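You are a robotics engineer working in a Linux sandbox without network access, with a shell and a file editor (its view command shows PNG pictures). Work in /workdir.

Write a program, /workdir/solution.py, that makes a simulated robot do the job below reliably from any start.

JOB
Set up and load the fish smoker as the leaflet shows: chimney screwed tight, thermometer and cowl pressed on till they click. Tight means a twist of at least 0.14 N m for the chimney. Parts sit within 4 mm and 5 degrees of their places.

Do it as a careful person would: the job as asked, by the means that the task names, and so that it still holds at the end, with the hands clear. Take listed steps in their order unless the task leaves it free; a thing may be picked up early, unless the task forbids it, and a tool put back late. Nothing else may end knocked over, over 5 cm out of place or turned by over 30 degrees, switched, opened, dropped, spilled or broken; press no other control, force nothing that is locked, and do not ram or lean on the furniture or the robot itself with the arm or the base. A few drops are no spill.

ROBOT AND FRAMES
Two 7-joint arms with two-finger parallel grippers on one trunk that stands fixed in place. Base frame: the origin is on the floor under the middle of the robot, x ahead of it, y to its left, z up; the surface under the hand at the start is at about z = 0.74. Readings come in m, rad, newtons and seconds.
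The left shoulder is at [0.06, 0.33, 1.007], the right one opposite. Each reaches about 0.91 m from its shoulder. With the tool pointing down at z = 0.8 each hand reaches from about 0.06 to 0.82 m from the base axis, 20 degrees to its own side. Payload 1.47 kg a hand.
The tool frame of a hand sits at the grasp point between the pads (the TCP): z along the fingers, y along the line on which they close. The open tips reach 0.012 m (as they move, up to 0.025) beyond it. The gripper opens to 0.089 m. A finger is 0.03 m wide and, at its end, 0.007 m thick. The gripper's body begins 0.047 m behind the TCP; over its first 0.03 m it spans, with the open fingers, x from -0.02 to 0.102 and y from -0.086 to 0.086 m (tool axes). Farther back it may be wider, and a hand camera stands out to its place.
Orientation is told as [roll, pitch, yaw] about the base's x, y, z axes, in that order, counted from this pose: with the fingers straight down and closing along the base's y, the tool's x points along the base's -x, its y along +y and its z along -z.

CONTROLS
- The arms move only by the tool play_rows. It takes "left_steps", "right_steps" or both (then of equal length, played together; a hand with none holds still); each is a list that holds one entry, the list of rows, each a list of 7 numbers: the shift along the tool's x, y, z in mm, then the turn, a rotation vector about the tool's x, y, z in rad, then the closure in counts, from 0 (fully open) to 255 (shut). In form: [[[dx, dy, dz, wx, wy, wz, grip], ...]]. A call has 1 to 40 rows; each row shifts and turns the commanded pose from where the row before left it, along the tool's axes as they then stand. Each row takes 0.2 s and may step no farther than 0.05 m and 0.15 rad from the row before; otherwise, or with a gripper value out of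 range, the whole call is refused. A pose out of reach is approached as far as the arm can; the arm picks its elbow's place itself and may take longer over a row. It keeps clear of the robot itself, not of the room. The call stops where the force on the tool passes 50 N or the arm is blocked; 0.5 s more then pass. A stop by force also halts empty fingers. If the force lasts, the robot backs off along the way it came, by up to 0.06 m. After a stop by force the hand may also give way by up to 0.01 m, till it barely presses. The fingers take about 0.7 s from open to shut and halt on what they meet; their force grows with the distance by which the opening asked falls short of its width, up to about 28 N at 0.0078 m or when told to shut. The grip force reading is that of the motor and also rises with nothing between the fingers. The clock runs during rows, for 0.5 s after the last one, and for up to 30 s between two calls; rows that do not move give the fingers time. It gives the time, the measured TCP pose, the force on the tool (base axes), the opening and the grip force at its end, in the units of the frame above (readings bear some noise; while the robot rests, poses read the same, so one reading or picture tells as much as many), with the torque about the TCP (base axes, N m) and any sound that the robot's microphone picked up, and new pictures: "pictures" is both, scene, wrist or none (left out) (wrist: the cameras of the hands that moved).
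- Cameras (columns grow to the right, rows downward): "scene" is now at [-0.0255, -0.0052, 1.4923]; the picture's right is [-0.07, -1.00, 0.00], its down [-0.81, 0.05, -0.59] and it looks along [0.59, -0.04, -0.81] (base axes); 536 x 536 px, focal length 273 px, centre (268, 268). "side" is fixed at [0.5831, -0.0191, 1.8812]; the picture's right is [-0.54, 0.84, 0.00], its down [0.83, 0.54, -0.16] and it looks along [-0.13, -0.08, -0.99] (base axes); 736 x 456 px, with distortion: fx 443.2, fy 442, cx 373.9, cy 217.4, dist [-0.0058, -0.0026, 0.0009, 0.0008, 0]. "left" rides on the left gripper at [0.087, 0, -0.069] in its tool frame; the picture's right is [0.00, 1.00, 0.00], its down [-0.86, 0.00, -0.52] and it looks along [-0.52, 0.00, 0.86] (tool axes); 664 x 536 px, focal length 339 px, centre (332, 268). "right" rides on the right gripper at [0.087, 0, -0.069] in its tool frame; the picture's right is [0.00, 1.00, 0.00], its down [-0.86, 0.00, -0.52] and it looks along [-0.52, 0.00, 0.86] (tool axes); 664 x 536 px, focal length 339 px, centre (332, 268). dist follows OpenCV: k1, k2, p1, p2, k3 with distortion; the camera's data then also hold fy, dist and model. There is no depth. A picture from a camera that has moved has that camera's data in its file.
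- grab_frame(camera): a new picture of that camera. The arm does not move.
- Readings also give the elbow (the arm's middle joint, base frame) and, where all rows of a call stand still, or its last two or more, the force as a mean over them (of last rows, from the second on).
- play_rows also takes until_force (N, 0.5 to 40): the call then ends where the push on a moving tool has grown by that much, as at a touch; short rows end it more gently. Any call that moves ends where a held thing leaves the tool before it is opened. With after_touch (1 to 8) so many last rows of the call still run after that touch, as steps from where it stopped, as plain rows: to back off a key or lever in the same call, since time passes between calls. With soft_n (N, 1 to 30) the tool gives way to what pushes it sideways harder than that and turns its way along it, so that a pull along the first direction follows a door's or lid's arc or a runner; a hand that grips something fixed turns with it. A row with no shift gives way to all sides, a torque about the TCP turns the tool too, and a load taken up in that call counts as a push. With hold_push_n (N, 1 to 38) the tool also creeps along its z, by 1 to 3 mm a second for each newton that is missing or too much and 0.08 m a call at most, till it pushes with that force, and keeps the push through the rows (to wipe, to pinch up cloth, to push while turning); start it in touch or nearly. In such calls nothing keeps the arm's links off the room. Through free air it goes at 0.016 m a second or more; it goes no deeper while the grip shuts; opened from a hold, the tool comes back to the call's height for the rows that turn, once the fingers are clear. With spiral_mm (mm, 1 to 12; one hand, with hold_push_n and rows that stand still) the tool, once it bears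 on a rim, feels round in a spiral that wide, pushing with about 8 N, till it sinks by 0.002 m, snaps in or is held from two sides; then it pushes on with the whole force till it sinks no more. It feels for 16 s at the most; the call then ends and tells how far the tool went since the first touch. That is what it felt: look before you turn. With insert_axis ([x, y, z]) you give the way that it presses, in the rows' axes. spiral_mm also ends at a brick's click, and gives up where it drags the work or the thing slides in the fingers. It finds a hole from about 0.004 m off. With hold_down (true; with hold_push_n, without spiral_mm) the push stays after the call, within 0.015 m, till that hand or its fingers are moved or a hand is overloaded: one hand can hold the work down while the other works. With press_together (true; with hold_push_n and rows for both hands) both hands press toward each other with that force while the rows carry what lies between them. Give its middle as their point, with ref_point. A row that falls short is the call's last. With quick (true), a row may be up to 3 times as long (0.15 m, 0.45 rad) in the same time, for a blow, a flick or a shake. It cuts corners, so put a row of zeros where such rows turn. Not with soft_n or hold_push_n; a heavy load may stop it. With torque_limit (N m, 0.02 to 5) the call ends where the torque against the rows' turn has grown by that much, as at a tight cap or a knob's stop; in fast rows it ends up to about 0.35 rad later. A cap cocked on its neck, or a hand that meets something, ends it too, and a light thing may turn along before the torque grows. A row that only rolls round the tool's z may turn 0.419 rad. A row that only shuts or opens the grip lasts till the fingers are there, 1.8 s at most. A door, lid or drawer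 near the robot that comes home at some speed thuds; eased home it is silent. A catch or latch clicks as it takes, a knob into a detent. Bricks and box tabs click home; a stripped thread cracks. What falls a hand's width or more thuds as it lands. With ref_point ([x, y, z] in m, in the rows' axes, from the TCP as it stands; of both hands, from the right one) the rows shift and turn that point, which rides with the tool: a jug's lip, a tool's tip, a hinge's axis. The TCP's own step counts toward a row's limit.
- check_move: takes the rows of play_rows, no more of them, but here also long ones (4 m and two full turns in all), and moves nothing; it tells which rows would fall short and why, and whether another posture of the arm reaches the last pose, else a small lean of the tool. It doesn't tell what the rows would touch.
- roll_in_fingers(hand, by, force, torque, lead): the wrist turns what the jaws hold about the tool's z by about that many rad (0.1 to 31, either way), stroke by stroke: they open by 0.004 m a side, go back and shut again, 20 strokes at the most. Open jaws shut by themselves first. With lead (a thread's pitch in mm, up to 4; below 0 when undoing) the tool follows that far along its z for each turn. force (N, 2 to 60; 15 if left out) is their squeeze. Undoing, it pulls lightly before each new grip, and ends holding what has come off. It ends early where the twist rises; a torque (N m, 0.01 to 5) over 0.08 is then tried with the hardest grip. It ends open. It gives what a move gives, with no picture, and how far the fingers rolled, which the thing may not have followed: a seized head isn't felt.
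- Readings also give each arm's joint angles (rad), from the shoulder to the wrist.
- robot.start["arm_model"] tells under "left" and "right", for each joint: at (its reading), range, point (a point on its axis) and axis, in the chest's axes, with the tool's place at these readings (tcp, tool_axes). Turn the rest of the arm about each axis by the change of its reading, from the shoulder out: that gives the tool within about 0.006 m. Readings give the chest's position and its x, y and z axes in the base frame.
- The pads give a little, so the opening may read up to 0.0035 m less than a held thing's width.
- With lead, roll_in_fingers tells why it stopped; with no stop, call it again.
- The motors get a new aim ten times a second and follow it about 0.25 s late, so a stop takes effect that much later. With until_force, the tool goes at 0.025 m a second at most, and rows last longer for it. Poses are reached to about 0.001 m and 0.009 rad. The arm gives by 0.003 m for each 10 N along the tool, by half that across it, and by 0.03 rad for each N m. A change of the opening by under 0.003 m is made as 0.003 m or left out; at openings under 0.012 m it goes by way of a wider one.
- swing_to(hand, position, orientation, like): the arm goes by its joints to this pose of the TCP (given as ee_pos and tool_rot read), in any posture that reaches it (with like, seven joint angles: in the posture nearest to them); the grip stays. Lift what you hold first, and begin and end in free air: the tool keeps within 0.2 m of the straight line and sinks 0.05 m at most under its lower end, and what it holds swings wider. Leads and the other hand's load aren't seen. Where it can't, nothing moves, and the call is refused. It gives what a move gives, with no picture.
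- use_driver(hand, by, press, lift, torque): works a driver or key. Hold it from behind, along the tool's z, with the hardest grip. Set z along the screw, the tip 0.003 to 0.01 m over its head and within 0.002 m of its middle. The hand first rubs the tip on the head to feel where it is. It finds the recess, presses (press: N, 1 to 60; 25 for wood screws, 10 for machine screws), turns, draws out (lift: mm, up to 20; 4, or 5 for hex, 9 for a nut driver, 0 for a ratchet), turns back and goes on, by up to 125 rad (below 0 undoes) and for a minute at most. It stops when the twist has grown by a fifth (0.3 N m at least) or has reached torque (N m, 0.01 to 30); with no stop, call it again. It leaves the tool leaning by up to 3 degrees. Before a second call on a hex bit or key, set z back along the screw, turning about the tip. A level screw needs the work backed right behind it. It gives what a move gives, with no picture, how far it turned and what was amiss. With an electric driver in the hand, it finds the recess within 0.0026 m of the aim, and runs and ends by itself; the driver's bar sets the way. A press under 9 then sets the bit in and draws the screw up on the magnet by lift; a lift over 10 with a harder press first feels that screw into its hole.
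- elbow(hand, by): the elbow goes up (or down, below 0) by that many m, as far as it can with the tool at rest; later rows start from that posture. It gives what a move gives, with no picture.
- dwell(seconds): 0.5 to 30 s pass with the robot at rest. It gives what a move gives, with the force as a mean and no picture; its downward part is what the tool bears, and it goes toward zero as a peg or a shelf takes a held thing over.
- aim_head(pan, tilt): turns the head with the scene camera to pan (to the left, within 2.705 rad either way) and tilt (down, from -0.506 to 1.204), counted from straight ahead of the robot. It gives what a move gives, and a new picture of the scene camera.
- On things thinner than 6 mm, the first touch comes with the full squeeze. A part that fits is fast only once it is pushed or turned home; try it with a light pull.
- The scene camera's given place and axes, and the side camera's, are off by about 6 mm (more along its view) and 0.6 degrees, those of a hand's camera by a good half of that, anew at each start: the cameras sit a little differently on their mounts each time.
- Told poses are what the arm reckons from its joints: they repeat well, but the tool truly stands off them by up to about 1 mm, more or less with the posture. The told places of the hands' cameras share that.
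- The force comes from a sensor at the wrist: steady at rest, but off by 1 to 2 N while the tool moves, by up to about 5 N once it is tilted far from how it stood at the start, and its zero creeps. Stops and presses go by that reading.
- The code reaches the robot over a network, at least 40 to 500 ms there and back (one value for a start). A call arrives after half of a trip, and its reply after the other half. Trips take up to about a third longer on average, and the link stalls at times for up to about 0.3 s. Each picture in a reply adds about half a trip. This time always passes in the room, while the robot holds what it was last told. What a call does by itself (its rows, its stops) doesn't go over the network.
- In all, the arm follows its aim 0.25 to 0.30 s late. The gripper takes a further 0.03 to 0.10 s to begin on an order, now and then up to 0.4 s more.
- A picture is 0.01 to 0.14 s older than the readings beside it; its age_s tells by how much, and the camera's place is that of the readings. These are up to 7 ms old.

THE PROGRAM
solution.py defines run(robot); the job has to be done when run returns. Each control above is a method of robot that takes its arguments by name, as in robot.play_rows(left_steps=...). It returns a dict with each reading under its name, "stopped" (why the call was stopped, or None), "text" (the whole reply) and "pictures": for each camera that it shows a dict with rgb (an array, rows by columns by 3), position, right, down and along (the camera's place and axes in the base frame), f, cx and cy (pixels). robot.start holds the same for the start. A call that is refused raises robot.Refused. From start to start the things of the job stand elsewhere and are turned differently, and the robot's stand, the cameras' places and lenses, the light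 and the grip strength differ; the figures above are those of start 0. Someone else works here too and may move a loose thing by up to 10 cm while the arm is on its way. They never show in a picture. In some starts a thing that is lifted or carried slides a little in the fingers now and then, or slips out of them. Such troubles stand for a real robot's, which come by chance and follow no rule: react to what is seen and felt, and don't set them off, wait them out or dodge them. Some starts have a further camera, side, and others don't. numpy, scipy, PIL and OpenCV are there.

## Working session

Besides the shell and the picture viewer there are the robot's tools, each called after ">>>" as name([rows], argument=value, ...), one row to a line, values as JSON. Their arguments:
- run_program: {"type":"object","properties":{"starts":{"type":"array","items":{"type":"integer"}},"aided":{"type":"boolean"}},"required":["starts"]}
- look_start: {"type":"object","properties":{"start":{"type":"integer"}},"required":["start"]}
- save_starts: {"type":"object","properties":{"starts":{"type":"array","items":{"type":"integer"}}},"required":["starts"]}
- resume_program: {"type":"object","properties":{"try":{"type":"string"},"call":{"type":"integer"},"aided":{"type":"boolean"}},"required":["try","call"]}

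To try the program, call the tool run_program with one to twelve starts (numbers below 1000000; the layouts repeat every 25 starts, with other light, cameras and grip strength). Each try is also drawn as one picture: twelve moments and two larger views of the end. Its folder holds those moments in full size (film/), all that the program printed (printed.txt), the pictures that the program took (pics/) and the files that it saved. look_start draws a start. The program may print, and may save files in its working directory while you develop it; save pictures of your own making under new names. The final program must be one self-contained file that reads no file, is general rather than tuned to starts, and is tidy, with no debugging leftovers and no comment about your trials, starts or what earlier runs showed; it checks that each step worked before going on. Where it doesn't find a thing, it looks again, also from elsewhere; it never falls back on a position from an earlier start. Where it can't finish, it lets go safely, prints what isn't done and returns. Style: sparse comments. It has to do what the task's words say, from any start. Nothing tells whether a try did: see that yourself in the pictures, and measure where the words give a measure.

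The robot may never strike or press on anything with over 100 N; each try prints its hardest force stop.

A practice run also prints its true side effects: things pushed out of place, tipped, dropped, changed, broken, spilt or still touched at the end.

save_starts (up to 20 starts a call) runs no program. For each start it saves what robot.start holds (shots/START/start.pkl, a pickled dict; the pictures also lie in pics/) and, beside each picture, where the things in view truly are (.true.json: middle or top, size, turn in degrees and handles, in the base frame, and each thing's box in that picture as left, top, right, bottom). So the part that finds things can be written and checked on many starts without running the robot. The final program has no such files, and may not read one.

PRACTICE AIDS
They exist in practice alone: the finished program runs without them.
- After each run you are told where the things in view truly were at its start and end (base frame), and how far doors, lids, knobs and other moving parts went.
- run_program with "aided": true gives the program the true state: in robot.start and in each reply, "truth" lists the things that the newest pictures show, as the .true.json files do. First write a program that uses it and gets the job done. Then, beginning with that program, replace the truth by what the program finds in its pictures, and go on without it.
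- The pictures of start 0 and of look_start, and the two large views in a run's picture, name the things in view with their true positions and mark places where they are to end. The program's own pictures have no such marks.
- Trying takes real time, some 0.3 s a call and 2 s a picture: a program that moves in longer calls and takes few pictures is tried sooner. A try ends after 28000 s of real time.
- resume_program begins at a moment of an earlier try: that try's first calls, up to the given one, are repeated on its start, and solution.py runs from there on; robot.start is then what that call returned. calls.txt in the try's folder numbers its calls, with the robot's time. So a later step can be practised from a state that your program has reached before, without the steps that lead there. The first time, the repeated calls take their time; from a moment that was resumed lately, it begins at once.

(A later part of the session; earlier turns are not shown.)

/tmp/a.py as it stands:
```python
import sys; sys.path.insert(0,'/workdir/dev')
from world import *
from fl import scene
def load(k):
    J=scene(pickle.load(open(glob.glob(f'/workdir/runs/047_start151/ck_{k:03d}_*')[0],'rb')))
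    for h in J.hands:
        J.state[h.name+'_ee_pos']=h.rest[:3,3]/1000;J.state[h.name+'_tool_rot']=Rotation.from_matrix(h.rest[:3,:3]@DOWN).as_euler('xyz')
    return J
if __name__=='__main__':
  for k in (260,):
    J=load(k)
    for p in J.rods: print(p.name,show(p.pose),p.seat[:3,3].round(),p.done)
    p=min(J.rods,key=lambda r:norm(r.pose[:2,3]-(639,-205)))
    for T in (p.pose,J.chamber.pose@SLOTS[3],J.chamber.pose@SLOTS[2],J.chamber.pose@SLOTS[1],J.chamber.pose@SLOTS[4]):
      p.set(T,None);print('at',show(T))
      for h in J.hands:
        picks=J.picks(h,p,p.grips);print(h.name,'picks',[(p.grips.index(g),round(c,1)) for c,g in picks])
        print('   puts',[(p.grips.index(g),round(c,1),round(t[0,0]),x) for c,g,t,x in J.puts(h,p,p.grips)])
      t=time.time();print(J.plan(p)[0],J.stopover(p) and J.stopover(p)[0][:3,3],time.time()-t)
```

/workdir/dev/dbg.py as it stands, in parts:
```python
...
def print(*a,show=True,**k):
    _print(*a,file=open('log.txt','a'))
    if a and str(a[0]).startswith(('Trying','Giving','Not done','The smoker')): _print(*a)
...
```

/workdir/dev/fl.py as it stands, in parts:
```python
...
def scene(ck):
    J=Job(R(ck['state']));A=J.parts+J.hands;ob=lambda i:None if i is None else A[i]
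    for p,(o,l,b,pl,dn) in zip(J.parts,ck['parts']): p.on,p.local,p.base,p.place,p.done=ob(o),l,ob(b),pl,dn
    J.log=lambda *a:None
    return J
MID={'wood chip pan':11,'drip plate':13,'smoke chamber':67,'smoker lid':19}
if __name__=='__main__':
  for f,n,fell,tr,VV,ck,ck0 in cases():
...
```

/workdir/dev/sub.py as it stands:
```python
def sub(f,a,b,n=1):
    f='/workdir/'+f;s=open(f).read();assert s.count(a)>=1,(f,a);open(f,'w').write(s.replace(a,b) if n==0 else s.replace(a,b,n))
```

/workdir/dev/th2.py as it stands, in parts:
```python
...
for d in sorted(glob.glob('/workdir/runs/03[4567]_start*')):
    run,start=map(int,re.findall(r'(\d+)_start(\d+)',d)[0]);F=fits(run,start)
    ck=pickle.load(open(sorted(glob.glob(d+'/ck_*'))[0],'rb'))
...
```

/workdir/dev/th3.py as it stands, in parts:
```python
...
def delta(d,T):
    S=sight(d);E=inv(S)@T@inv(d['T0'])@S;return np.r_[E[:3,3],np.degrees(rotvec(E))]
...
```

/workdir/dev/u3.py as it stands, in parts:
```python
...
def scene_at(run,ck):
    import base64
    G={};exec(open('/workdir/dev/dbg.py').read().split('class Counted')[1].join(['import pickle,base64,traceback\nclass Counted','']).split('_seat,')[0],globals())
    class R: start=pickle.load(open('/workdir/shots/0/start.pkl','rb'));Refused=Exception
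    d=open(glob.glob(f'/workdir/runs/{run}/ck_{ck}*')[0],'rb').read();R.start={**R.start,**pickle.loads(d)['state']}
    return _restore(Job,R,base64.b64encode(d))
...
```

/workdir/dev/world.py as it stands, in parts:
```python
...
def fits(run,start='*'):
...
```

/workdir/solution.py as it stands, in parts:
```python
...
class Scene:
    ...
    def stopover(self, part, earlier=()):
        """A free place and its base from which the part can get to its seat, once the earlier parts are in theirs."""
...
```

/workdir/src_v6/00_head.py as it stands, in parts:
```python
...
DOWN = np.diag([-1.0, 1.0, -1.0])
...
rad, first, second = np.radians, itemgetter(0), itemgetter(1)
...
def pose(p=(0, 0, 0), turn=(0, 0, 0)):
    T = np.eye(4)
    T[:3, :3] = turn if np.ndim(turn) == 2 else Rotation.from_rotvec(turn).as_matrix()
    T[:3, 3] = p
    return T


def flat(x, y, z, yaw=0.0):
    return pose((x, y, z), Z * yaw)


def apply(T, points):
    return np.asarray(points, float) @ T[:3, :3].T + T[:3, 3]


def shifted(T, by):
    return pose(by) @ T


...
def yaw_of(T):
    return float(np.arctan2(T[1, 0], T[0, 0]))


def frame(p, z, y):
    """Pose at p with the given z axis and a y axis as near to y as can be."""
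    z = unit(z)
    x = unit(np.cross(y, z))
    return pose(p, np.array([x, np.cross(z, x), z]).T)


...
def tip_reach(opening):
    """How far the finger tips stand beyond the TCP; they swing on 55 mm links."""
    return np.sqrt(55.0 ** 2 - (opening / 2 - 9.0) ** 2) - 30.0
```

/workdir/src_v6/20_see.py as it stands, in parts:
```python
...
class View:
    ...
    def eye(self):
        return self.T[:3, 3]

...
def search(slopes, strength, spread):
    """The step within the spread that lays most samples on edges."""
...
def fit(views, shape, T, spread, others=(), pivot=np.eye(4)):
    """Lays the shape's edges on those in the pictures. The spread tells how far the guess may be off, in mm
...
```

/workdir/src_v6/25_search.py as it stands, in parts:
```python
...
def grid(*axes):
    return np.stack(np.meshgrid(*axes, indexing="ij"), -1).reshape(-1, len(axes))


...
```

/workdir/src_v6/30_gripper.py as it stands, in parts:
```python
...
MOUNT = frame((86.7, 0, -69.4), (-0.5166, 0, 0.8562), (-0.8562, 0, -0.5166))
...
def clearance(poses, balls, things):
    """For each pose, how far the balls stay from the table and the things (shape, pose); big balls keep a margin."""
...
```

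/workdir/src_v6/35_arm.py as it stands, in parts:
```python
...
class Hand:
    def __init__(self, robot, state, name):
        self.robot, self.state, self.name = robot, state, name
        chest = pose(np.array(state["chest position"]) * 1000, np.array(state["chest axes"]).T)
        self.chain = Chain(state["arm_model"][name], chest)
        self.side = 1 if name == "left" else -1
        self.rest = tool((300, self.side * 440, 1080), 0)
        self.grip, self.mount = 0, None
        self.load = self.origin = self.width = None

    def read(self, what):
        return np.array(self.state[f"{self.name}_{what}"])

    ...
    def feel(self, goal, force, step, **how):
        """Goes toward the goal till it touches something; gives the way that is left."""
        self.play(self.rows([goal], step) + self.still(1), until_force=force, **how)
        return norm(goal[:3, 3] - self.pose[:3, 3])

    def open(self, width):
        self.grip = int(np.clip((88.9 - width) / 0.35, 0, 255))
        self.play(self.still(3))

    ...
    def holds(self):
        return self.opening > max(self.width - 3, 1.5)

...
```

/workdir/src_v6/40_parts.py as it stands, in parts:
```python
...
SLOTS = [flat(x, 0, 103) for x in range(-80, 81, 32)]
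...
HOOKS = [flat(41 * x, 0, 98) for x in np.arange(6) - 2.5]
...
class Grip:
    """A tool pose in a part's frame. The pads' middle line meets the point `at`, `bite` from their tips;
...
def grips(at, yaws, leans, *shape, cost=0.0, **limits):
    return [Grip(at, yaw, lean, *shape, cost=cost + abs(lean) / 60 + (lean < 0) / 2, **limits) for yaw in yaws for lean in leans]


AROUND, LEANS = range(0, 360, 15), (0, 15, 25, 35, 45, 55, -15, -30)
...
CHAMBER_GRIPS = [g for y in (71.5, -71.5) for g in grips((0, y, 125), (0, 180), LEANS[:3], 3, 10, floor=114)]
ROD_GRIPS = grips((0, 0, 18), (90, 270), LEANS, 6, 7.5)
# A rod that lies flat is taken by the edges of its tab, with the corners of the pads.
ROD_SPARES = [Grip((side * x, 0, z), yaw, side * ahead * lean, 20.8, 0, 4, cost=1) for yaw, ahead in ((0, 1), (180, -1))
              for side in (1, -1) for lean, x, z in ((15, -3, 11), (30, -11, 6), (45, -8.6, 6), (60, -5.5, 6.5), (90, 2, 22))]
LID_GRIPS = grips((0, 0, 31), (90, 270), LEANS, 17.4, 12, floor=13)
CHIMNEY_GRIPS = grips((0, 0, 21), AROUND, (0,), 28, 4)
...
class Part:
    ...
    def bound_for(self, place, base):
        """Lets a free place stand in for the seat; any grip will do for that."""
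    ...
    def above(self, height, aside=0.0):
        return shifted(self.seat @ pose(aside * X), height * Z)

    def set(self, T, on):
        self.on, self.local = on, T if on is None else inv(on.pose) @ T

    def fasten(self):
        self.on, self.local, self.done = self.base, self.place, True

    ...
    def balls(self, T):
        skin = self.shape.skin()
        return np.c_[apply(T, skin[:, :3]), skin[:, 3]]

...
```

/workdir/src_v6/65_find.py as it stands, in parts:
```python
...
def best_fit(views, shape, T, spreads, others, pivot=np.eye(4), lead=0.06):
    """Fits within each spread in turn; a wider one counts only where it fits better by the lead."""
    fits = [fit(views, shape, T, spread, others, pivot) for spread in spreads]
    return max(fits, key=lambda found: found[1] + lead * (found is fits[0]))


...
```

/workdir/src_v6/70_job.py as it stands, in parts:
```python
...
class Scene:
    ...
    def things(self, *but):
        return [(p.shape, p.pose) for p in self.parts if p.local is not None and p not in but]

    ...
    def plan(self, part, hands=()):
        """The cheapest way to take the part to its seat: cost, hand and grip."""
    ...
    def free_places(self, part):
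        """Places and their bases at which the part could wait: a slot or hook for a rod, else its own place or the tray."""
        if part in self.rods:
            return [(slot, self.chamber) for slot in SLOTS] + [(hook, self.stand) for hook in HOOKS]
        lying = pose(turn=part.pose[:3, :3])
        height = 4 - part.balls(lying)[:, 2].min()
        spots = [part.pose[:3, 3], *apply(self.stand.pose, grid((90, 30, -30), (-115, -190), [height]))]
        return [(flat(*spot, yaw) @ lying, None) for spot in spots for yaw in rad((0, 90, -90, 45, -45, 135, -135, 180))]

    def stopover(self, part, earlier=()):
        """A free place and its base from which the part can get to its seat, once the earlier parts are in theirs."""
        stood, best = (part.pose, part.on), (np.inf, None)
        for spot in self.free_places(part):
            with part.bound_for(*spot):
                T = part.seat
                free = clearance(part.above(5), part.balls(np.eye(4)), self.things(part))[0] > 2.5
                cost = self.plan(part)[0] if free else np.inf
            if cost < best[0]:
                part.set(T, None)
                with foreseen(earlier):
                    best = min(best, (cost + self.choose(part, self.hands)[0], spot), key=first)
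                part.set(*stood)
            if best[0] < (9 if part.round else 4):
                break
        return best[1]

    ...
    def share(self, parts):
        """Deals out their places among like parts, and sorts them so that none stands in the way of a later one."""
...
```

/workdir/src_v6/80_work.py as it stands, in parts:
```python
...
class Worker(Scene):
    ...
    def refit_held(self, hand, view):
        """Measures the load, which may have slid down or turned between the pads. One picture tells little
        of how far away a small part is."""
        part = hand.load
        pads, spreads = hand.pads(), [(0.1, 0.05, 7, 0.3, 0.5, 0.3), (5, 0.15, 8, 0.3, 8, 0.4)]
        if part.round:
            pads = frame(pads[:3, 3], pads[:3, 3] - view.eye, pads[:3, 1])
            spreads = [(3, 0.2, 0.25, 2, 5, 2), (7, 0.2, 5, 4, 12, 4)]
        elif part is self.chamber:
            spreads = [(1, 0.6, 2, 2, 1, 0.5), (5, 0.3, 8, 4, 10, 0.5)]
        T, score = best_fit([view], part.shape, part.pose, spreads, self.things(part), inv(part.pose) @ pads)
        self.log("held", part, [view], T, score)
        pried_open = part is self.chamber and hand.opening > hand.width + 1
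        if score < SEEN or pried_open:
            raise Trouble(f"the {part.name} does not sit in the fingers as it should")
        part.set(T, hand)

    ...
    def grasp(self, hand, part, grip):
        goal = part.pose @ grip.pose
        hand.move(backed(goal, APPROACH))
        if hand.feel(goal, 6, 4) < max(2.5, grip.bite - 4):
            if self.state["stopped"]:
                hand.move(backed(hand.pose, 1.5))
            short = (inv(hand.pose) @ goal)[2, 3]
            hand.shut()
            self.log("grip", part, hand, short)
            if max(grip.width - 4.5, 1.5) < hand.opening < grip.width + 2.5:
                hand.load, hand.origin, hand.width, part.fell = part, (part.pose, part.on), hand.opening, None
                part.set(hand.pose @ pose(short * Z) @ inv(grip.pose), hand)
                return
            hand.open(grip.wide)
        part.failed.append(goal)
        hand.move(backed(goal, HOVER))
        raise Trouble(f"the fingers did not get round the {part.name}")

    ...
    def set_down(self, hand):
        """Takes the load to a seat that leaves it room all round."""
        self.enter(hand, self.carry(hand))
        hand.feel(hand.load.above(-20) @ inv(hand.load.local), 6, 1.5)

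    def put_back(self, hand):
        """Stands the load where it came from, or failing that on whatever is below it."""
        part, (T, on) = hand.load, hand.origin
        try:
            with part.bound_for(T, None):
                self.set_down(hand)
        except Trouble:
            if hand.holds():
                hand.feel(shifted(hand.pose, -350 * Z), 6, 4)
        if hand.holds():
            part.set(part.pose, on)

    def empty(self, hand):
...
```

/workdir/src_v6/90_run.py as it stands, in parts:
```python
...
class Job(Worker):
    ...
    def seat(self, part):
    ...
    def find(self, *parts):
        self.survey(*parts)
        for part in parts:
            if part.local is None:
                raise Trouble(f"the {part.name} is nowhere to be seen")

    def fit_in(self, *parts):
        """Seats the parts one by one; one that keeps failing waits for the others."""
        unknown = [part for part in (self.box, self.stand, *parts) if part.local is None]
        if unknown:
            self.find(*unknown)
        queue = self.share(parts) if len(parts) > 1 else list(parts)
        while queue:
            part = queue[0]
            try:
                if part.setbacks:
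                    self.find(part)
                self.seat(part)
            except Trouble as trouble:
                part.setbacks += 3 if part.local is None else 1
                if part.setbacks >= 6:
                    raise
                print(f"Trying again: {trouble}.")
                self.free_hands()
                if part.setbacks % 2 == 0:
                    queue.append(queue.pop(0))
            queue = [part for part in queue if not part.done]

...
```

View /tmp/m.jpg

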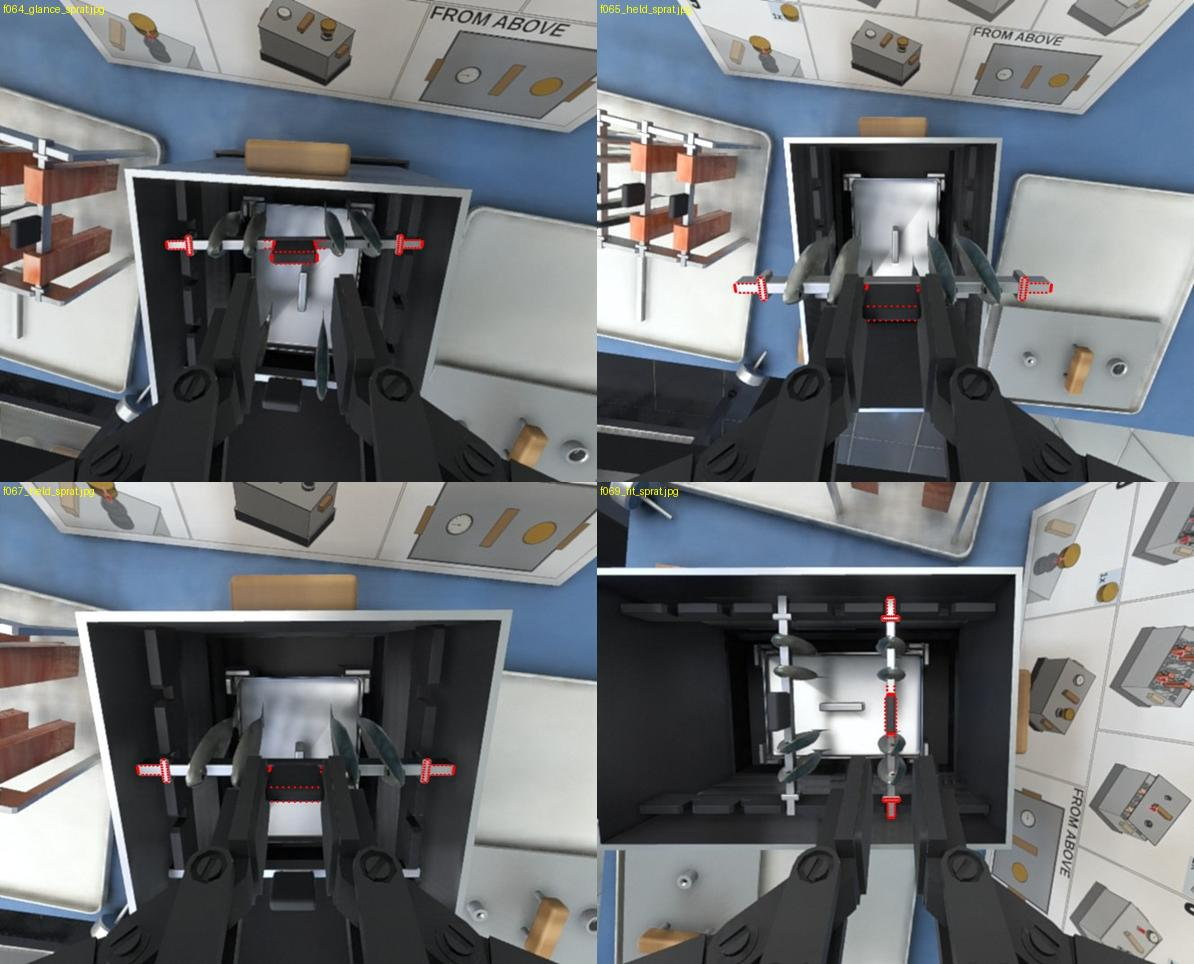

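```bash
cd /workdir; cat > /tmp/c.py <<'E'
import glob,re,numpy as np
from collections import defaultdict
R=defaultdict(list)
for f in sorted(glob.glob('/workdir/runs/0[34]*/log.txt')):
    run=int(f.split('/')[-2][:3])
    if run<34: continue
    lean=None;first=False
    for l in open(f):
        m=re.search(r'grip (\w+) \w+ ([\d.]+) .*lean (\d+)',l)
        if m: lean=int(m[3]);k=0
        m=re.search(r' (\d+) held (\w+) \[(.*?)\] (\S+)',l)
        if m and lean is not None:
            d=np.array(m[3].split(),float);R[m[2]].append((f.split('/')[-2],int(m[1]),k,lean,d,float(m[4])));k+=1
for n,L in R.items():
    z=np.array([x[4][2] for x in L]);print(n,len(L),'up>1.5',(z>1.5).sum(),'down<-1.5',(z<-1.5).sum())
    if n in('sprat','salmon','pan','plate','lid','chamber'):
        for x in L:
            if x[4][2]>1.8: print('   ',*x)
for n in('sprat','salmon'):
    for x in R[n]:
        if x[4][2]<-1.8: print('  down ',*x)
E
python /tmp/c.py
```

```text
pan 218 up>1.5 32 down<-1.5 8
    034_start111 6 0 2 [-0.2  3.2  4.8  1.5  0.3  0.1] 0.72
    035_start118 6 0 14 [ 0.1  0.2  2.1  0.2 -0.5 -0.6] 0.78
    035_start119 6 0 14 [ 0.4  0.6  2.3  0.6 -1.  -0.7] 0.76
    035_start123 6 0 3 [ 0.1  2.1  3.1  1.5 -0.3 -0.6] 0.66
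    036_start101 11 0 15 [ 0.2  1.2  2.4 -1.4 -0.4 -0.7] 0.75
    036_start109 6 0 26 [ 0.8 -0.1  3.1 -0.4  1.5  0. ] 0.8
    036_start112 6 0 14 [-0.2 -0.1  2.2 -0.3  0.2 -0.2] 0.76
    036_start112 14 0 1 [-0.   0.2  2.2  0.5 -0.5 -0.4] 0.64
    036_start143 7 0 16 [ 0.4 -0.4  2.3 -1.  -1.2 -0.6] 0.76
    036_start148 6 0 1 [-0.2  2.3  2.4  0.9  0.5  0.1] 0.74
    036_start149 6 0 2 [ 0.3  0.1  1.9  0.4 -1.  -0.7] 0.76
    036_start149 16 0 24 [ 0.1  0.2  2.2  0.7  0.4 -0.6] 0.66
    037_start126 6 0 15 [ 0.2  0.2  2.9  0.1 -0.5 -0.1] 0.76
    037_start128 6 0 15 [-0.1 -0.2  1.9 -0.4  0.1  0.1] 0.76
    037_start130 6 0 13 [-0.1  2.4  3.1  2.1  0.4  0.1] 0.72
    039_start135 6 0 1 [ 0.1  1.1  2.2 -0.6 -0.4 -0.2] 0.71
    040_start138 3 0 25 [-0.1 -0.7  2.2 -0.2  0.  -0.3] 0.73
    041_start142 16 0 2 [ 1.8 -0.4  2.3 -0.7 -8.4  0.4] 0.68
    042_start217 5 0 4 [ 0.   1.6  2.4 -1.  -0.5 -0.5] 0.6
    047_start146 14 0 1 [ 0.1 -0.1  2.  -0.2 -0.5  0. ] 0.56
    047_start151 6 0 15 [-0.   1.3  2.5 -0.2  0.3  0.2] 0.79
    047_start152 6 0 15 [-0.4  0.1  1.9 -0.2  0.8  0.2] 0.78
    047_start153 6 0 15 [ 0.  -0.1  2.  -0.6 -0.3 -0.5] 0.75
plate 108 up>1.5 31 down<-1.5 3
    034_start111 22 0 2 [-0.2 -0.   2.5  0.   1.   0. ] 0.64
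    034_start114 26 0 0 [-0.5  0.2  1.9  0.5  0.7  0.1] 0.62
    035_start116 22 0 1 [-0.5 -0.   2.4 -0.2 -0.3 -0.2] 0.59
    035_start117 22 0 30 [ 2.1  0.1  2.  -0.1 -0.2  0. ] 0.51
    035_start119 22 0 17 [ 0.3  0.   2.4  0.2 -0.6  0.2] 0.54
    035_start120 22 0 13 [ 0.2  0.1  2.2  0.5 -1.1  0.1] 0.61
    036_start101 27 0 0 [-0.1 -0.1  3.4 -0.2 -0.6 -0.3] 0.66
    036_start108 24 0 15 [ 0.1 -0.1  1.9  0.  -0.2  0.1] 0.6
    036_start109 22 0 1 [ 1.4 -0.2  3.4  0.5  0.3 -0. ] 0.64
    036_start148 22 0 2 [-0.5 -0.1  2.2 -0.3  0.6 -0.2] 0.6
    039_start135 22 0 16 [-0.3 -0.1  2.  -0.   0.   0.1] 0.61
    041_start139 22 0 1 [ 0.  -0.   3.1 -0.1 -0.4  0.1] 0.64
    041_start141 22 0 1 [ 0.1 -0.   1.9 -0.1  0.  -0.1] 0.66
    041_start142 40 0 16 [-0.2 -0.   2.4  0.9  0.2  0.2] 0.58
    041_start144 22 0 15 [-0.4  0.1  2.3  0.5  0.5 -0. ] 0.6
    041_start174 24 0 1 [ 0.5 -0.   1.9 -0.4 -0.1 -0.2] 0.59
    042_start211 15 0 0 [-0.3  0.1  2.   0.8 -0.7  0. ] 0.61
    042_start215 15 0 35 [ 1.  -0.2  3.8 -0.1 -0.4 -0.1] 0.62
    047_start145 22 0 13 [ 0.3  0.2  2.1  0.5 -1.   0.1] 0.58
    047_start150 22 0 15 [-0.1 -0.1  1.9 -0.2 -0.2 -0.1] 0.61
    047_start152 22 0 1 [-0.6 -0.   2.8 -0.3 -0.2 -0.2] 0.68
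    047_start153 26 0 16 [ 0.2 -0.   2.1  0.2  0.7  0.1] 0.59
chamber 140 up>1.5 2 down<-1.5 40
    041_start154 31 0 0 [-3.5 -4.6  3.1 -2.1 -0.1 -0. ] 0.5
    041_start154 47 0 0 [-2.6 -4.8  2.7 -2.2 -0.1 -0. ] 0.5
sprat 415 up>1.5 35 down<-1.5 26
    034_start103 61 0 25 [-0.1  0.2  2.1  1.1  0.3 -0.1] 0.55
    034_start106 37 0 25 [-0.1 -0.7  1.9 -0.7  0.2  0.1] 0.61
    034_start106 45 0 15 [-0.2 -1.4  2.2 -0.6  0.2 -0.1] 0.54
    034_start106 53 0 15 [-0.1  0.8  7.2  5.1  0.  -0.2] 0.48
    034_start111 63 0 1 [-0.2  0.1  2.1  0.2  0.4 -0.2] 0.57
    036_start101 72 6 54 [ 0.3  1.3  3.5  1.1 -0.2 -0.1] 0.64
    036_start112 37 0 15 [ 0.2 -0.8  2.3 -0.8 -0.4  0. ] 0.56
    036_start112 45 0 15 [-0.1 -0.2  6.2 -0.   0.1 -0.1] 0.38
    036_start112 53 0 15 [ 0.3  0.8  2.9  2.6 -0.2  0.1] 0.49
    036_start112 61 0 0 [ 0.2  2.   2.6  1.3 -0.1 -0. ] 0.5
    036_start143 42 0 46 [-0.1 -0.9  4.2 -2.2  0.2 -0. ] 0.72
    037_start125 57 0 15 [ 0.   0.2  2.6  1.2 -0.  -0.2] 0.56
    037_start131 45 0 15 [ 0.2 -0.7  2.  -1.  -0.4  0.1] 0.52
    041_start144 45 0 44 [ 0.  -0.6  2.4 -1.1 -0.1 -0. ] 0.64
    046_start218 9 0 52 [-0.6  0.2  2.7  0.5  1.4  0.1] 0.39
    047_start146 63 0 15 [-0.1  0.9  2.5  1.9  0.1 -0.4] 0.46
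    047_start147 37 0 16 [-0.2  0.   2.3  1.2  0.2 -0.1] 0.56
    047_start147 45 0 16 [ 0.1  0.6  1.9  0.7 -0.1  0. ] 0.5
    047_start150 53 0 15 [-0.1  0.4  3.4  1.5  0.2 -0.2] 0.59
    047_start151 37 0 55 [0.1 2.6 6.3 2.  0.  0.2] 0.58
    047_start151 41 2 55 [-0.   0.7  2.9 -1.4 -0.   0.1] 0.69
    047_start151 75 0 35 [ 0.3  1.2  2.9  2.4 -0.2 -0.3] 0.68
    047_start152 53 0 16 [-0.   0.1  2.4  0.7  0.1 -0.1] 0.53
salmon 189 up>1.5 17 down<-1.5 9
    034_start103 77 0 15 [-0.   0.7  2.1  1.   0.  -0.3] 0.63
    034_start106 69 0 15 [ 0.2 -1.1  2.1 -0.4 -0.1  0. ] 0.59
    035_start118 69 0 15 [-0.   0.5  1.9  0.4  0.  -0.1] 0.62
    037_start128 77 0 15 [-0.1  0.   1.9  0.2  0.2  0. ] 0.58
    037_start131 72 0 15 [ 0.2 -0.6  2.7 -0.9 -0.4  0.1] 0.67
    039_start133 71 1 36 [-0.1 -0.2  2.6 -1.5  0.1 -0.1] 0.73
    041_start154 104 0 15 [-0.   0.1  2.9  1.1  0.   0.1] 0.61
    047_start145 77 0 15 [-0.1  0.4  2.   0.8  0.3  0. ] 0.69
    047_start146 71 0 15 [-0.2 -2.   2.  -1.4  0.1 -0. ] 0.55
    047_start150 77 0 15 [-0.2  0.7  2.4  1.1  0.4 -0. ] 0.63
    047_start153 84 0 15 [-0.   0.1  3.   0.7  0.1  0.2] 0.63
lid 98 up>1.5 0 down<-1.5 4
chimney 122 up>1.5 4 down<-1.5 6
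thermometer 130 up>1.5 3 down<-1.5 8
cowl 89 up>1.5 0 down<-1.5 4
  down  034_start103 53 0 25 [ 0.   0.4 -4.   1.2 -0.  -0.1] 0.59
  down  034_start106 55 1 15 [ 0.3 -2.  -5.6 -3.9 -0.2  0.2] 0.62
  down  035_start116 55 1 24 [-0.1 -0.  -5.1 -0.2  0.2 -0. ] 0.65
  down  035_start118 53 0 35 [-0.3  0.4 -4.5 -1.9  0.2 -0.2] 0.65
  down  035_start122 55 0 16 [-0.3 -0.3 -5.6 -0.6  0.6 -0.1] 0.6
  down  036_start101 60 0 54 [-0.   0.3 -6.   1.1  0.   0.4] 0.47
  down  036_start101 68 4 54 [ 0.3 -3.2 -5.1 -5.  -0.3 -0.1] 0.63
  down  036_start101 79 0 45 [-0.   0.2 -2.6  1.3 -0.  -0.1] 0.67
  down  036_start101 87 0 34 [-0.3  1.  -4.2 -0.8  0.2 -0.2] 0.47
  down  036_start108 39 0 35 [-0.1 -0.4 -7.  -0.9  0.3  0. ] 0.58
  down  036_start108 57 1 15 [-0.   0.  -2.3  0.1  0.1 -0. ] 0.53
  down  036_start112 47 1 15 [ 0.  -0.  -5.2  0.7 -0.1  0. ] 0.52
  down  036_start143 64 0 35 [ 0.1  0.  -4.2 -0.3 -0.1  0.1] 0.65
  down  036_start149 50 0 15 [-0.3  1.  -2.4 -0.7  0.2  0.2] 0.54
  down  037_start126 37 0 26 [-0.1  0.1 -1.9  0.4  0.2  0. ] 0.54
  down  037_start126 53 0 45 [ 0.1  0.1 -5.4  0.4 -0.1 -0.1] 0.72
  down  037_start131 64 0 1 [ 0.   0.  -4.5  0.2 -0.  -0.3] 0.57
  down  039_start134 53 0 16 [-0.2 -0.1 -7.2 -0.8  0.4  0.1] 0.58
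  down  039_start137 37 0 16 [-0.   0.5 -5.7  1.  -0.1  0.1] 0.53
  down  039_start137 53 0 16 [ 0.1 -0.1 -4.6 -0.7 -0.1 -0.4] 0.54
  down  039_start137 61 0 1 [ 0.1  0.5 -2.1  0.9 -0.1 -0.1] 0.51
  down  041_start154 72 0 15 [-0.2 -0.1 -6.6 -0.4  0.4  0.2] 0.6
  down  043_start220 28 0 25 [ 0.1  0.3 -3.4  0.4 -0.1 -0.2] 0.64
  down  046_start218 11 1 52 [-5.8 -0.  -3.4  0.3 10.1 -0.5] 0.65
  down  047_start150 55 1 15 [-0.1 -0.6 -2.5 -1.6  0.2  0.2] 0.58
  down  034_start115 83 0 25 [-0.2  0.6 -4.8  1.3  0.5 -0.1] 0.6
  down  034_start115 85 1 25 [ 0.   0.4 -2.7  0.4 -0.1  0. ] 0.62
  down  037_start131 82 1 1 [ 0.   0.  -4.2  0.2 -0.1 -0.1] 0.49
  down  039_start137 69 0 1 [ 0.  -0.3 -3.3  0.   0.  -0. ] 0.53
  down  047_start146 79 0 1 [ 0.1 -0.5 -5.4 -1.1 -0.2  0.2] 0.51
```

```bash
cd /workdir/dev; cat > /tmp/a2.py <<'E'
import sys; sys.path.insert(0,'/workdir/dev')
from world import *
for run,start,ns in ((47,151,(37,75)),(34,106,(53,)),(36,112,(45,53)),(36,143,(42,)),(47,150,(53,)),(47,153,(84,))):
    try: F=fits(run,start)
    except Exception as e: print(run,start,e);continue
    for n in ns:
        f=F[n];v=f['views'][-1];H=v.T@inv(MOUNT)
        pads=frame(apply(H,Z*(tip_reach(6)-8)),Z,H[:3,1]);S=np.array([(0.1, 0.05, 7, 0.3, 0.5, 0.3), (5, 0.15, 8, 0.3, 8, 0.4)])
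        print(run,start,n,'was',delta(f['T0'],f['T']).round(1),round(f['score'],2),'next',delta(F[n+2]['T0'],F[n+2]['T']).round(1) if F[n+2]['kind']=='held' else '')
        for k in (1,0.1):
            for s in S*[1,1,k,1,1,1]:
                T,sc=fit([v],f['shape'],f['T0'],s,f['others'],inv(f['T0'])@pads);print('     ',k,delta(f['T0'],T).round(1),round(sc,2))
E
python /tmp/a2.py
```

```text
47 151 37 was [0.1 2.6 6.3 2.  0.  0.2] 0.58 next [-0.   0.2  0.4  0.1  0.  -0.3]
      1 [-0.  -0.1 -0.2 -0.3  0.   0.1] 0.46
      1 [0.  2.6 6.4 2.1 0.  0.2] 0.57
      0.1 [-0.  -0.1 -0.2 -0.3  0.   0.1] 0.46
      0.1 [-0.   3.   0.2  8.1  0.  -0.1] 0.45
47 151 75 was [ 0.3  1.2  2.9  2.4 -0.2 -0.3] 0.68 next [ 0.   0.   0.2  0.  -0.1 -0. ]
      1 [ 0.  -0.4 -5.9  0.  -0.   0.1] 0.45
      1 [ 0.3  1.1  2.7  2.2 -0.2 -0.2] 0.66
      0.1 [-0.   0.7 -0.5  0.6  0.1  0.1] 0.6
      0.1 [-0.   1.1 -0.3 -0.5  0.   0.1] 0.64
34 106 53 was [-0.1  0.8  7.2  5.1  0.  -0.2] 0.48 next [ 0.3 -2.  -5.6 -3.9 -0.2  0.2]
      1 [ 0.1 -0.3  0.  -0.3 -0.2 -0.3] 0.37
      1 [ 0.1 -0.9 -0.2  0.  -0.  -0.3] 0.52
      0.1 [ 0.1 -0.3  0.2 -0.2 -0.2 -0.3] 0.38
      0.1 [ 0.1 -0.9 -0.2 -0.  -0.  -0.3] 0.52
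36 112 45 was [-0.1 -0.2  6.2 -0.   0.1 -0.1] 0.38 next [ 0.  -0.  -5.2  0.7 -0.1  0. ]
      1 [-0.  -0.2  6.2 -0.   0.  -0.2] 0.38
      1 [-0.1 -0.3  6.9 -1.8  0.1 -0.2] 0.4
      0.1 [-0.  -0.   0.3 -0.   0.  -0. ] 0.41
      0.1 [ 0.2 -0.5 -0.3 -0.2 -0.2  0.2] 0.43
36 112 53 was [ 0.3  0.8  2.9  2.6 -0.2  0.1] 0.49 next [-0.  -0.3 -0.6 -1.1  0.1 -0.1]
      1 [ 0.2  0.2 -0.  -0.2 -0.5 -0. ] 0.43
      1 [ 0.3  0.3 -0.  -0.3 -0.2  0.1] 0.44
      0.1 [ 0.2  0.6  1.5  1.2 -0.5  0. ] 0.41
      0.1 [ 0.3  0.3 -0.  -0.3 -0.2  0.1] 0.44
36 143 42 was [-0.1 -0.9  4.2 -2.2  0.2 -0. ] 0.72 next [-0.1 -0.2  0.5 -0.5  0.1 -0.1]
      1 [-0.1 -0.9  4.4 -2.2  0.2 -0. ] 0.74
      1 [-0.1 -1.1  5.1 -2.7  0.1 -0. ] 0.75
      0.1 [-0.1 -0.3  0.3  0.3  0.3 -0. ] 0.63
      0.1 [-0.1 -0.6  2.2 -0.9  0.1 -0.1] 0.7
47 150 53 was [-0.1  0.4  3.4  1.5  0.2 -0.2] 0.59 next [-0.1 -0.6 -2.5 -1.6  0.2  0.2]
      1 [-0.1  0.4  3.3  1.5  0.2 -0.2] 0.59
      1 [-0.1  0.4  3.6  1.7  0.1 -0.2] 0.6
      0.1 [-0.2 -0.2  0.4 -0.5  0.5 -0.1] 0.6
      0.1 [-0.2 -0.2  0.4 -0.5  0.2 -0.1] 0.62
47 153 84 was [-0.   0.1  3.   0.7  0.1  0.2] 0.63 next [-0.2 -0.2 -0.4  0.   0.4 -0.2]
      1 [-0.   0.1  3.   0.7  0.1  0.2] 0.63
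      1 [-0.2  0.1  2.9  0.7  0.2 -0. ] 0.64
      0.1 [-0.3 -0.4  0.5 -0.9  0.6  0. ] 0.59
      0.1 [-0.3 -0.5  0.5 -1.   0.3  0. ] 0.58
```

```bash
cd /workdir; rm -rf src_v7; cp -r src src_v7; cat > /tmp/e.py <<'E'
exec(open('/workdir/dev/sub.py').read())
sub('src/40_parts.py','''ROD_GRIPS = grips((0, 0, 18), (90, 270), LEANS, 6, 7.5)
# A rod that lies flat is taken by the edges of its tab, with the corners of the pads.
ROD_SPARES = [Grip((side * x, 0, z), yaw, side * ahead * lean, 20.8, 0, 4, cost=1) for yaw, ahead in ((0, 1), (180, -1))
              for side in (1, -1) for lean, x, z in ((15, -3, 11), (30, -11, 6), (45, -8.6, 6), (60, -5.5, 6.5), (90, 2, 22))]
''','''# By the edges of its tab a rod gets to a far slot, and is picked up where it lies flat.
EDGE_GRIPS = [Grip((side * x, 0, z), yaw, side * ahead * lean, 20.8, 0, 4, cost=1.5)
              for lean, x, z in ((15, -3, 11), (30, -11, 6), (45, -8.6, 6), (60, -5.5, 6.5), (90, 2, 22))
              for yaw, ahead in ((0, 1), (180, -1)) for side in (1, -1)]
ROD_GRIPS, ROD_SPARES = grips((0, 0, 18), (90, 270), LEANS, 6, 7.5) + EDGE_GRIPS[:8], EDGE_GRIPS[8:]
''')
E
python /tmp/e.py; sed -n 1,31p dev/world.py; ls shots | tr '\n' ' '
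```

```text
from d import *
def from_truth(t):
    """name -> list of poses in my object frames"""
    out={}
    for n,l in t.items():
        for u in l:
            c=np.array(u['centre'])*1000;y=rad(u['yaw']);z=u['foot_top_z'][0]*1000
            if n in('thermometer','chimney','chimney cowl'):
                a=rad(u['tilt']);T=pose(c,Z*y)@pose(turn=Y*a)
            elif 'rod' in n and n!='rod stand': T=flat(c[0],c[1],838,y)
            elif n=='drip plate': T=flat(c[0],c[1],c[2]-13,y)
            else: T=flat(c[0],c[1],z,y)
            out.setdefault(n,[]).append(T)
    return out
class Fake:
    def __init__(s,start): s.start=start
def fences(box):
    x,y=box[:2,3]
    return [(Shape([line((0,0,0),(1,0,0))],[[[0,-330,-50],[200,330,290]]]),pose((x+125,y,740),Y*np.arctan(0.45))),
            (Shape([line((0,0,0),(1,0,0))],[[[-900,-200,0],[900,0,900]]]),pose((x,y-550,740)))]
def job_of(s):
    st=pickle.load(open(f'/workdir/shots/{s}/start.pkl','rb'));J=Scene(Fake(st));P=from_truth(truth(s))
    for p in J.parts:
        if P.get(p.name): p.set(P[p.name].pop(0),None)
    R=J.sprats+J.salmon;c=np.mean([r.pose[:3,3] for r in R],0)
    J.stand.set(flat(c[0],c[1],740,yaw_of(R[0].pose)),None)
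    for h in J.hands:
        J.state[h.name+'_ee_pos']=h.rest[:3,3]/1000;J.state[h.name+'_tool_rot']=Rotation.from_matrix(h.rest[:3,:3]@DOWN).as_euler('xyz')
    return J
def lean_of(g): return int(round(np.degrees(np.arccos(np.clip(-g.pose[2,2],-1,1)))))*(1 if g.pose[2,0]>=-1e-6 else -1)
SH={'fire box':'BOX','wood chip pan':'PAN','drip plate':'PLATE','smoke chamber':'CHAMBER','sprat rod':'SPRATS','salmon rod':'SALMON','smoker lid':'LID','chimney':'CHIMNEY','thermometer':'THERMOMETER','chimney cowl':'COWL','rod stand':'STAND','board':'BOARD'}
0 1 10 11 12 13 14 15 16 17 18 19 2 20 21 22 23 24 25 26 27 3 4 5 6 7 8 9 
```

```bash
cd /workdir/dev; cat > rodplan.py <<'E'
from world import *
from fl import scene
import re
def load(f):
    J=scene(pickle.load(open(f,'rb')))
    for h in J.hands:
        J.state[h.name+'_ee_pos']=h.rest[:3,3]/1000;J.state[h.name+'_tool_rot']=Rotation.from_matrix(h.rest[:3,:3]@DOWN).as_euler('xyz')
    return J
L={}
for f in sorted(glob.glob('/workdir/runs/0[34]*/ck_*smoke_chamber.pkl')):
    run,s=map(int,re.findall(r'(\d+)_start(\d+)',f)[0])
    if run in(34,35,36,37,39,41,47): L[s%25]=f
if __name__=='__main__':
  for k in map(int,sys.argv[1:]):
    J=load(L[k]);out=[];t=time.time()
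    for group in (J.sprats,J.salmon):
        for p in J.share(group):
            c,h,g=J.plan(p)
            out.append('%s%d:%s'%(h.name[0],p.grips.index(g),round(c,1)) if h else 'NONE')
            p.fasten()
    print(k,round(J.box.pose[0,3]),round(np.degrees(yaw_of(J.box.pose))),out,round(time.time()-t),flush=True)
E
(OMP_NUM_THREADS=1 timeout 560 python rodplan.py 1 6 12 19 21 0 2 3 4 5 > /tmp/p1.txt 2>&1 &) ; OMP_NUM_THREADS=1 timeout 560 python rodplan.py 18 7 8 9 10 11 13 14 15 16; sleep 5; cat /tmp/p1.txt
```

```text
18 691 -94 ['l3:3.1', 'r3:2.5', 'r3:2.4', 'l3:2.4', 'r2:1.3', 'r2:1.2'] 18
7 681 -88 ['l3:2.8', 'r3:2.7', 'l2:2.4', 'l2:1.4', 'r2:2.1', 'r2:1.5'] 10
8 631 -83 ['l2:3.0', 'l2:1.3', 'l1:1.5', 'l1:0.7', 'l3:2.1', 'l1:0.8'] 8
9 597 -86 ['l2:2.3', 'l1:0.9', 'l1:0.9', 'l0:0.7', 'r1:1.4', 'l1:0.8'] 9
10 526 -100 ['l1:0.9', 'l1:0.7', 'l0:0.8', 'l0:0.5', 'l1:0.9', 'l0:0.7'] 10
11 546 -96 ['r1:1.0', 'l1:0.8', 'l1:1.0', 'l0:0.7', 'r0:0.9', 'r1:0.8'] 11
1 656 -170 ['r23:4.7', 'l2:2.5', 'r4:1.4', 'r3:1.3', 'r2:3.3', 'r1:0.8'] 14
6 563 180 ['r2:0.8', 'r1:0.9', 'l1:1.0', 'l0:0.5', 'l1:0.9', 'r0:0.6'] 11
12 558 176 ['r1:0.9', 'l1:0.7', 'l1:1.0', 'l0:0.5', 'r0:1.0', 'l0:0.6'] 11
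19 660 -156 ['l3:3.6', 'r4:1.6', 'l2:1.4', 'r3:1.3', 'l3:2.3', 'r2:1.0'] 9
21 564 179 ['r3:1.1', 'r2:1.1', 'r1:0.9', 'l1:0.8', 'r1:0.9', 'r0:0.5'] 11
0 560 -98 ['r2:1.2', 'l1:0.7', 'l1:0.8', 'l0:0.7', 'r1:1.2', 'l1:0.8'] 10
Traceback (most recent call last):
  File "/workdir/dev/rodplan.py", line 15, in <module>
    J=load(L[k]);out=[];t=time.time()
           ~^^^
KeyError: 13
```

```bash
cd /workdir; cat /tmp/p1.txt | tail -5; cat > /tmp/e.py <<'E'
exec(open('/workdir/dev/sub.py').read())
sub('src/80_work.py','''        """Measures the load, which may have slid down or turned between the pads. One picture tells little
        of how far away a small part is."""''','''        """Measures the load, which may have slid down or turned between the pads, but cannot have risen.
        One picture tells little of how far away a small part is."""''')
sub('src/80_work.py','''        T, score = best_fit([view], part.shape, part.pose, spreads, self.things(part), inv(part.pose) @ pads)
        self.log("held", part, [view], T, score)
''','''        for slide in (1, 0.1):
            T, score = best_fit([view], part.shape, part.pose, np.multiply(spreads, (1, 1, slide, 1, 1, 1)),
                                self.things(part), inv(part.pose) @ pads)
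            if part not in self.rods or T[2, 3] < (hand.pose @ hand.taken)[2, 3] + 2.5:
                break
        self.log("held", part, [view], T, score)
''')
sub('src/80_work.py','''                hand.load, hand.origin, hand.width, part.fell = part, (part.pose, part.on), hand.opening, None
                part.set(hand.pose @ pose(short * Z) @ inv(grip.pose), hand)
''','''                hand.load, hand.origin, hand.width, part.fell = part, (part.pose, part.on), hand.opening, None
                hand.taken = pose(short * Z) @ inv(grip.pose)
                part.set(hand.pose @ hand.taken, hand)
''')
sub('src/35_arm.py','self.load = self.origin = self.width = None','self.load = self.origin = self.taken = self.width = None')
sub('src/80_work.py','''        """Stands the load where it came from, or failing that on whatever is below it."""
        part, (T, on) = hand.load, hand.origin
        try:
            with part.bound_for(T, None):
                self.set_down(hand)
        except Trouble:
            if hand.holds():
                hand.feel(shifted(hand.pose, -350 * Z), 6, 4)
        if hand.holds():
            part.set(part.pose, on)
''','''        """Stands the load where it came from (a rod also in any free slot), or failing that on whatever is below it."""
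        part = hand.load
        for T, on in [hand.origin] + [(base.pose @ place, base) for place, base in self.free_places(part) if base]:
            with contextlib.suppress(Trouble), part.bound_for(T, None):
                self.set_down(hand)
                if hand.holds():
                    return part.set(part.pose, on)
            if not hand.holds():
                return
        hand.feel(shifted(hand.pose, -350 * Z), 6, 4)
''')
sub('src/70_job.py','''        if part in self.rods:
            return [(slot, self.chamber) for slot in SLOTS] + [(hook, self.stand) for hook in HOOKS]
        lying = pose(turn=part.pose[:3, :3])
        height = 4 - part.balls(lying)[:, 2].min()
        spots = [part.pose[:3, 3], *apply(self.stand.pose, grid((90, 30, -30), (-115, -190), [height]))]
        return [(flat(*spot, yaw) @ lying, None) for spot in spots for yaw in rad((0, 90, -90, 45, -45, 135, -135, 180))]
''','''        if part in self.rods:
            places = [(slot, self.chamber) for slot in SLOTS] + [(hook, self.stand) for hook in HOOKS]
        else:
            lying = pose(turn=part.pose[:3, :3])
            height = 4 - part.balls(lying)[:, 2].min()
            spots = [part.pose[:3, 3], *apply(self.stand.pose, grid((90, 30, -30), (-115, -190), [height]))]
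            places = [(flat(*spot, yaw) @ lying, None) for spot in spots for yaw in rad((0, 90, -90, 45, -45, 135, -135, 180))]
        poses = np.array([base.pose @ place if base else place for place, base in places])
        room = clearance(shifted(poses, 5 * Z), part.balls(np.eye(4)), self.things(part))
        return list(itertools.compress(places, room > 2.5))
''')
sub('src/70_job.py','''                T = part.seat
                free = clearance(part.above(5), part.balls(np.eye(4)), self.things(part))[0] > 2.5
                cost = self.plan(part)[0] if free else np.inf
''','''                T, cost = part.seat, self.plan(part)[0]
''')
sub('src/90_run.py','''                if part.setbacks:
                    self.find(part)
                self.seat(part)
''','''                if part.setbacks:
                    self.find(part)
                for other in queue:
                    if other.local is not None and norm((other.pose - part.seat)[:2, 3]) < 20:
                        part.place, other.place = other.place, part.place
                self.seat(part)
''')
sub('src/90_run.py','''        """Seats the parts one by one; one that keeps failing waits for the others."""''','''        """Seats like parts one by one. One that keeps failing waits for the others, and keeps any seat that it lies in."""''')
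E
python /tmp/e.py; cat src/00_head.py | sed -n 1,83p
```

```text
19 660 -156 ['l3:3.6', 'r4:1.6', 'l2:1.4', 'r3:1.3', 'l3:2.3', 'r2:1.0'] 9
21 564 179 ['r3:1.1', 'r2:1.1', 'r1:0.9', 'l1:0.8', 'r1:0.9', 'r0:0.5'] 11
0 560 -98 ['r2:1.2', 'l1:0.7', 'l1:0.8', 'l0:0.7', 'r1:1.2', 'l1:0.8'] 10
2 604 -96 ['l2:1.6', 'r2:1.2', 'r2:1.3', 'r1:0.9', 'r1:0.9', 'r1:0.8'] 11
3 639 -92 ['r3:2.1', 'l2:1.5', 'r2:1.6', 'r2:1.4', 'r1:1.1', 'r1:0.8'] 10
"""Sets up and loads the fish smoker. Lengths are in mm, poses are 4 x 4 matrices in the base frame."""
import contextlib
import itertools
import re
from operator import itemgetter

import cv2
import numpy as np
from numpy.linalg import inv, norm
from scipy.optimize import linear_sum_assignment
from scipy.spatial.transform import Rotation

X, Y, Z = np.eye(3)
DOWN = np.diag([-1.0, 1.0, -1.0])
TABLE = 740.0
rad, first, second = np.radians, itemgetter(0), itemgetter(1)


class Trouble(Exception):
    """A step did not work and may be tried again."""


# ---------------------------------------------------------------- poses

def pose(p=(0, 0, 0), turn=(0, 0, 0)):
    T = np.eye(4)
    T[:3, :3] = turn if np.ndim(turn) == 2 else Rotation.from_rotvec(turn).as_matrix()
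    T[:3, 3] = p
    return T


def flat(x, y, z, yaw=0.0):
    return pose((x, y, z), Z * yaw)


def apply(T, points):
    return np.asarray(points, float) @ T[:3, :3].T + T[:3, 3]


def shifted(T, by):
    return pose(by) @ T


def rotvec(R):
    return Rotation.from_matrix(R[..., :3, :3]).as_rotvec()


def unit(v):
    return np.asarray(v, float) / (norm(v, axis=-1, keepdims=True) + 1e-12)


def angle(a, b):
    return float(np.arccos(np.clip(unit(a) @ unit(b), -1, 1)))


def wrap(a):
    return (a + np.pi) % (2 * np.pi) - np.pi


def yaw_of(T):
    return float(np.arctan2(T[1, 0], T[0, 0]))


def frame(p, z, y):
    """Pose at p with the given z axis and a y axis as near to y as can be."""
    z = unit(z)
    x = unit(np.cross(y, z))
    return pose(p, np.array([x, np.cross(z, x), z]).T)


def along(p, z):
    return frame(p, z, Y if abs(unit(z)[1]) < 0.9 else X)


def tool(p, yaw, lean=0.0):
    """Tool pose with the camera on the side that yaw points to; lean > 0 points the fingers that way."""
    return flat(*p, yaw + np.pi) @ pose(turn=Y * lean) @ pose(turn=DOWN)


def tip_reach(opening):
    """How far the finger tips stand beyond the TCP; they swing on 55 mm links."""
    return np.sqrt(55.0 ** 2 - (opening / 2 - 9.0) ** 2) - 30.0
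```

```bash
cd /workdir; cat > /tmp/e.py <<'E'
exec(open('/workdir/dev/sub.py').read())
sub('src/80_work.py','''                self.set_down(hand)
                if hand.holds():
                    return part.set(part.pose, on)
            if not hand.holds():
                return
        hand.feel(shifted(hand.pose, -350 * Z), 6, 4)
''','''                if hand.holds():
                    self.set_down(hand)
                break
        else:
            hand.feel(shifted(hand.pose, -350 * Z), 6, 4)
''')
sub('src/80_work.py','''        for T, on in [hand.origin] + [(base.pose @ place, base) for place, base in self.free_places(part) if base]:
            with contextlib.suppress(Trouble), part.bound_for(T, None):
''','''        for spot in [(hand.origin, None)] + (self.free_places(part) if part in self.rods else []):
            with contextlib.suppress(Trouble), part.bound_for(*spot):
''')
E
grep -n "origin" src/*.py
```

```text
src/35_arm.py:63:        self.load = self.origin = self.taken = self.width = None
src/80_work.py:156:                hand.load, hand.origin, hand.width, part.fell = part, (part.pose, part.on), hand.opening, None
src/80_work.py:214:        taker.origin = pose(giver.origin[0][:3, 3] + 10 * Z), None
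src/80_work.py:234:                    hand.origin = shifted(part.pose, way), None
src/80_work.py:313:        for T, on in [hand.origin] + [(base.pose @ place, base) for place, base in self.free_places(part) if base]:
src/80_work.py:331:            back = (hand.origin[0] - part.pose)[:3, 3] * [1, 1, 0]
src/80_work.py:333:            part.set(*min(hand.origin, (part.seat, part.base), key=lambda end: norm((end[0] - part.pose)[:2, 3])))
```

```bash
cd /workdir; cat > /tmp/e.py <<'E'
exec(open('/workdir/dev/sub.py').read())
sub('src/80_work.py','''                if hand.holds():
                    return part.set(part.pose, on)
            if not hand.holds():
                return
''','''                part.set(part.pose, on)
            if part.on is not hand or not hand.holds():
                return
''')
sub('dev/dbg.py','''    return J
_seat,''','''    for h in J.hands: h.taken=h.load and h.load.local
    return J
_seat,''')
E
python /tmp/e.py; ./mk.sh dev/dbg.py; python -c "import ast;ast.parse(open('solution.py').read())"; cd dev; cat > /tmp/b.py <<'E'
import sys; sys.path.insert(0,'/tmp')
from a import *
J=load(260)
for p in (J.sprats[0],J.sprats[1],J.chimney,J.cowl): t=time.time();print(p.name,len(J.free_places(p)),J.stopover(p),round(time.time()-t))
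E
python /tmp/b.py
```

```text
sprat rod 7 (array([[  1.,   0.,   0., -48.],
       [  0.,   1.,   0.,   0.],
       [  0.,   0.,   1., 103.],
       [  0.,   0.,   0.,   1.]]), <d.Part object at 0x7f83c09647c0>) 1
sprat rod 7 (array([[  1. ,   0. ,   0. , -61.5],
       [  0. ,   1. ,   0. ,   0. ],
       [  0. ,   0. ,   1. ,  98. ],
       [  0. ,   0. ,   0. ,   1. ]]), <d.Part object at 0x7f83a6a7ed50>) 8
chimney 50 (array([[  -0.49,    0.41,   -0.77,  431.37],
       [  -0.03,    0.87,    0.48, -184.44],
       [   0.87,    0.26,   -0.41,  762.3 ],
       [   0.  ,    0.  ,    0.  ,    1.  ]]), None) 2
chimney cowl 56 None 127
```

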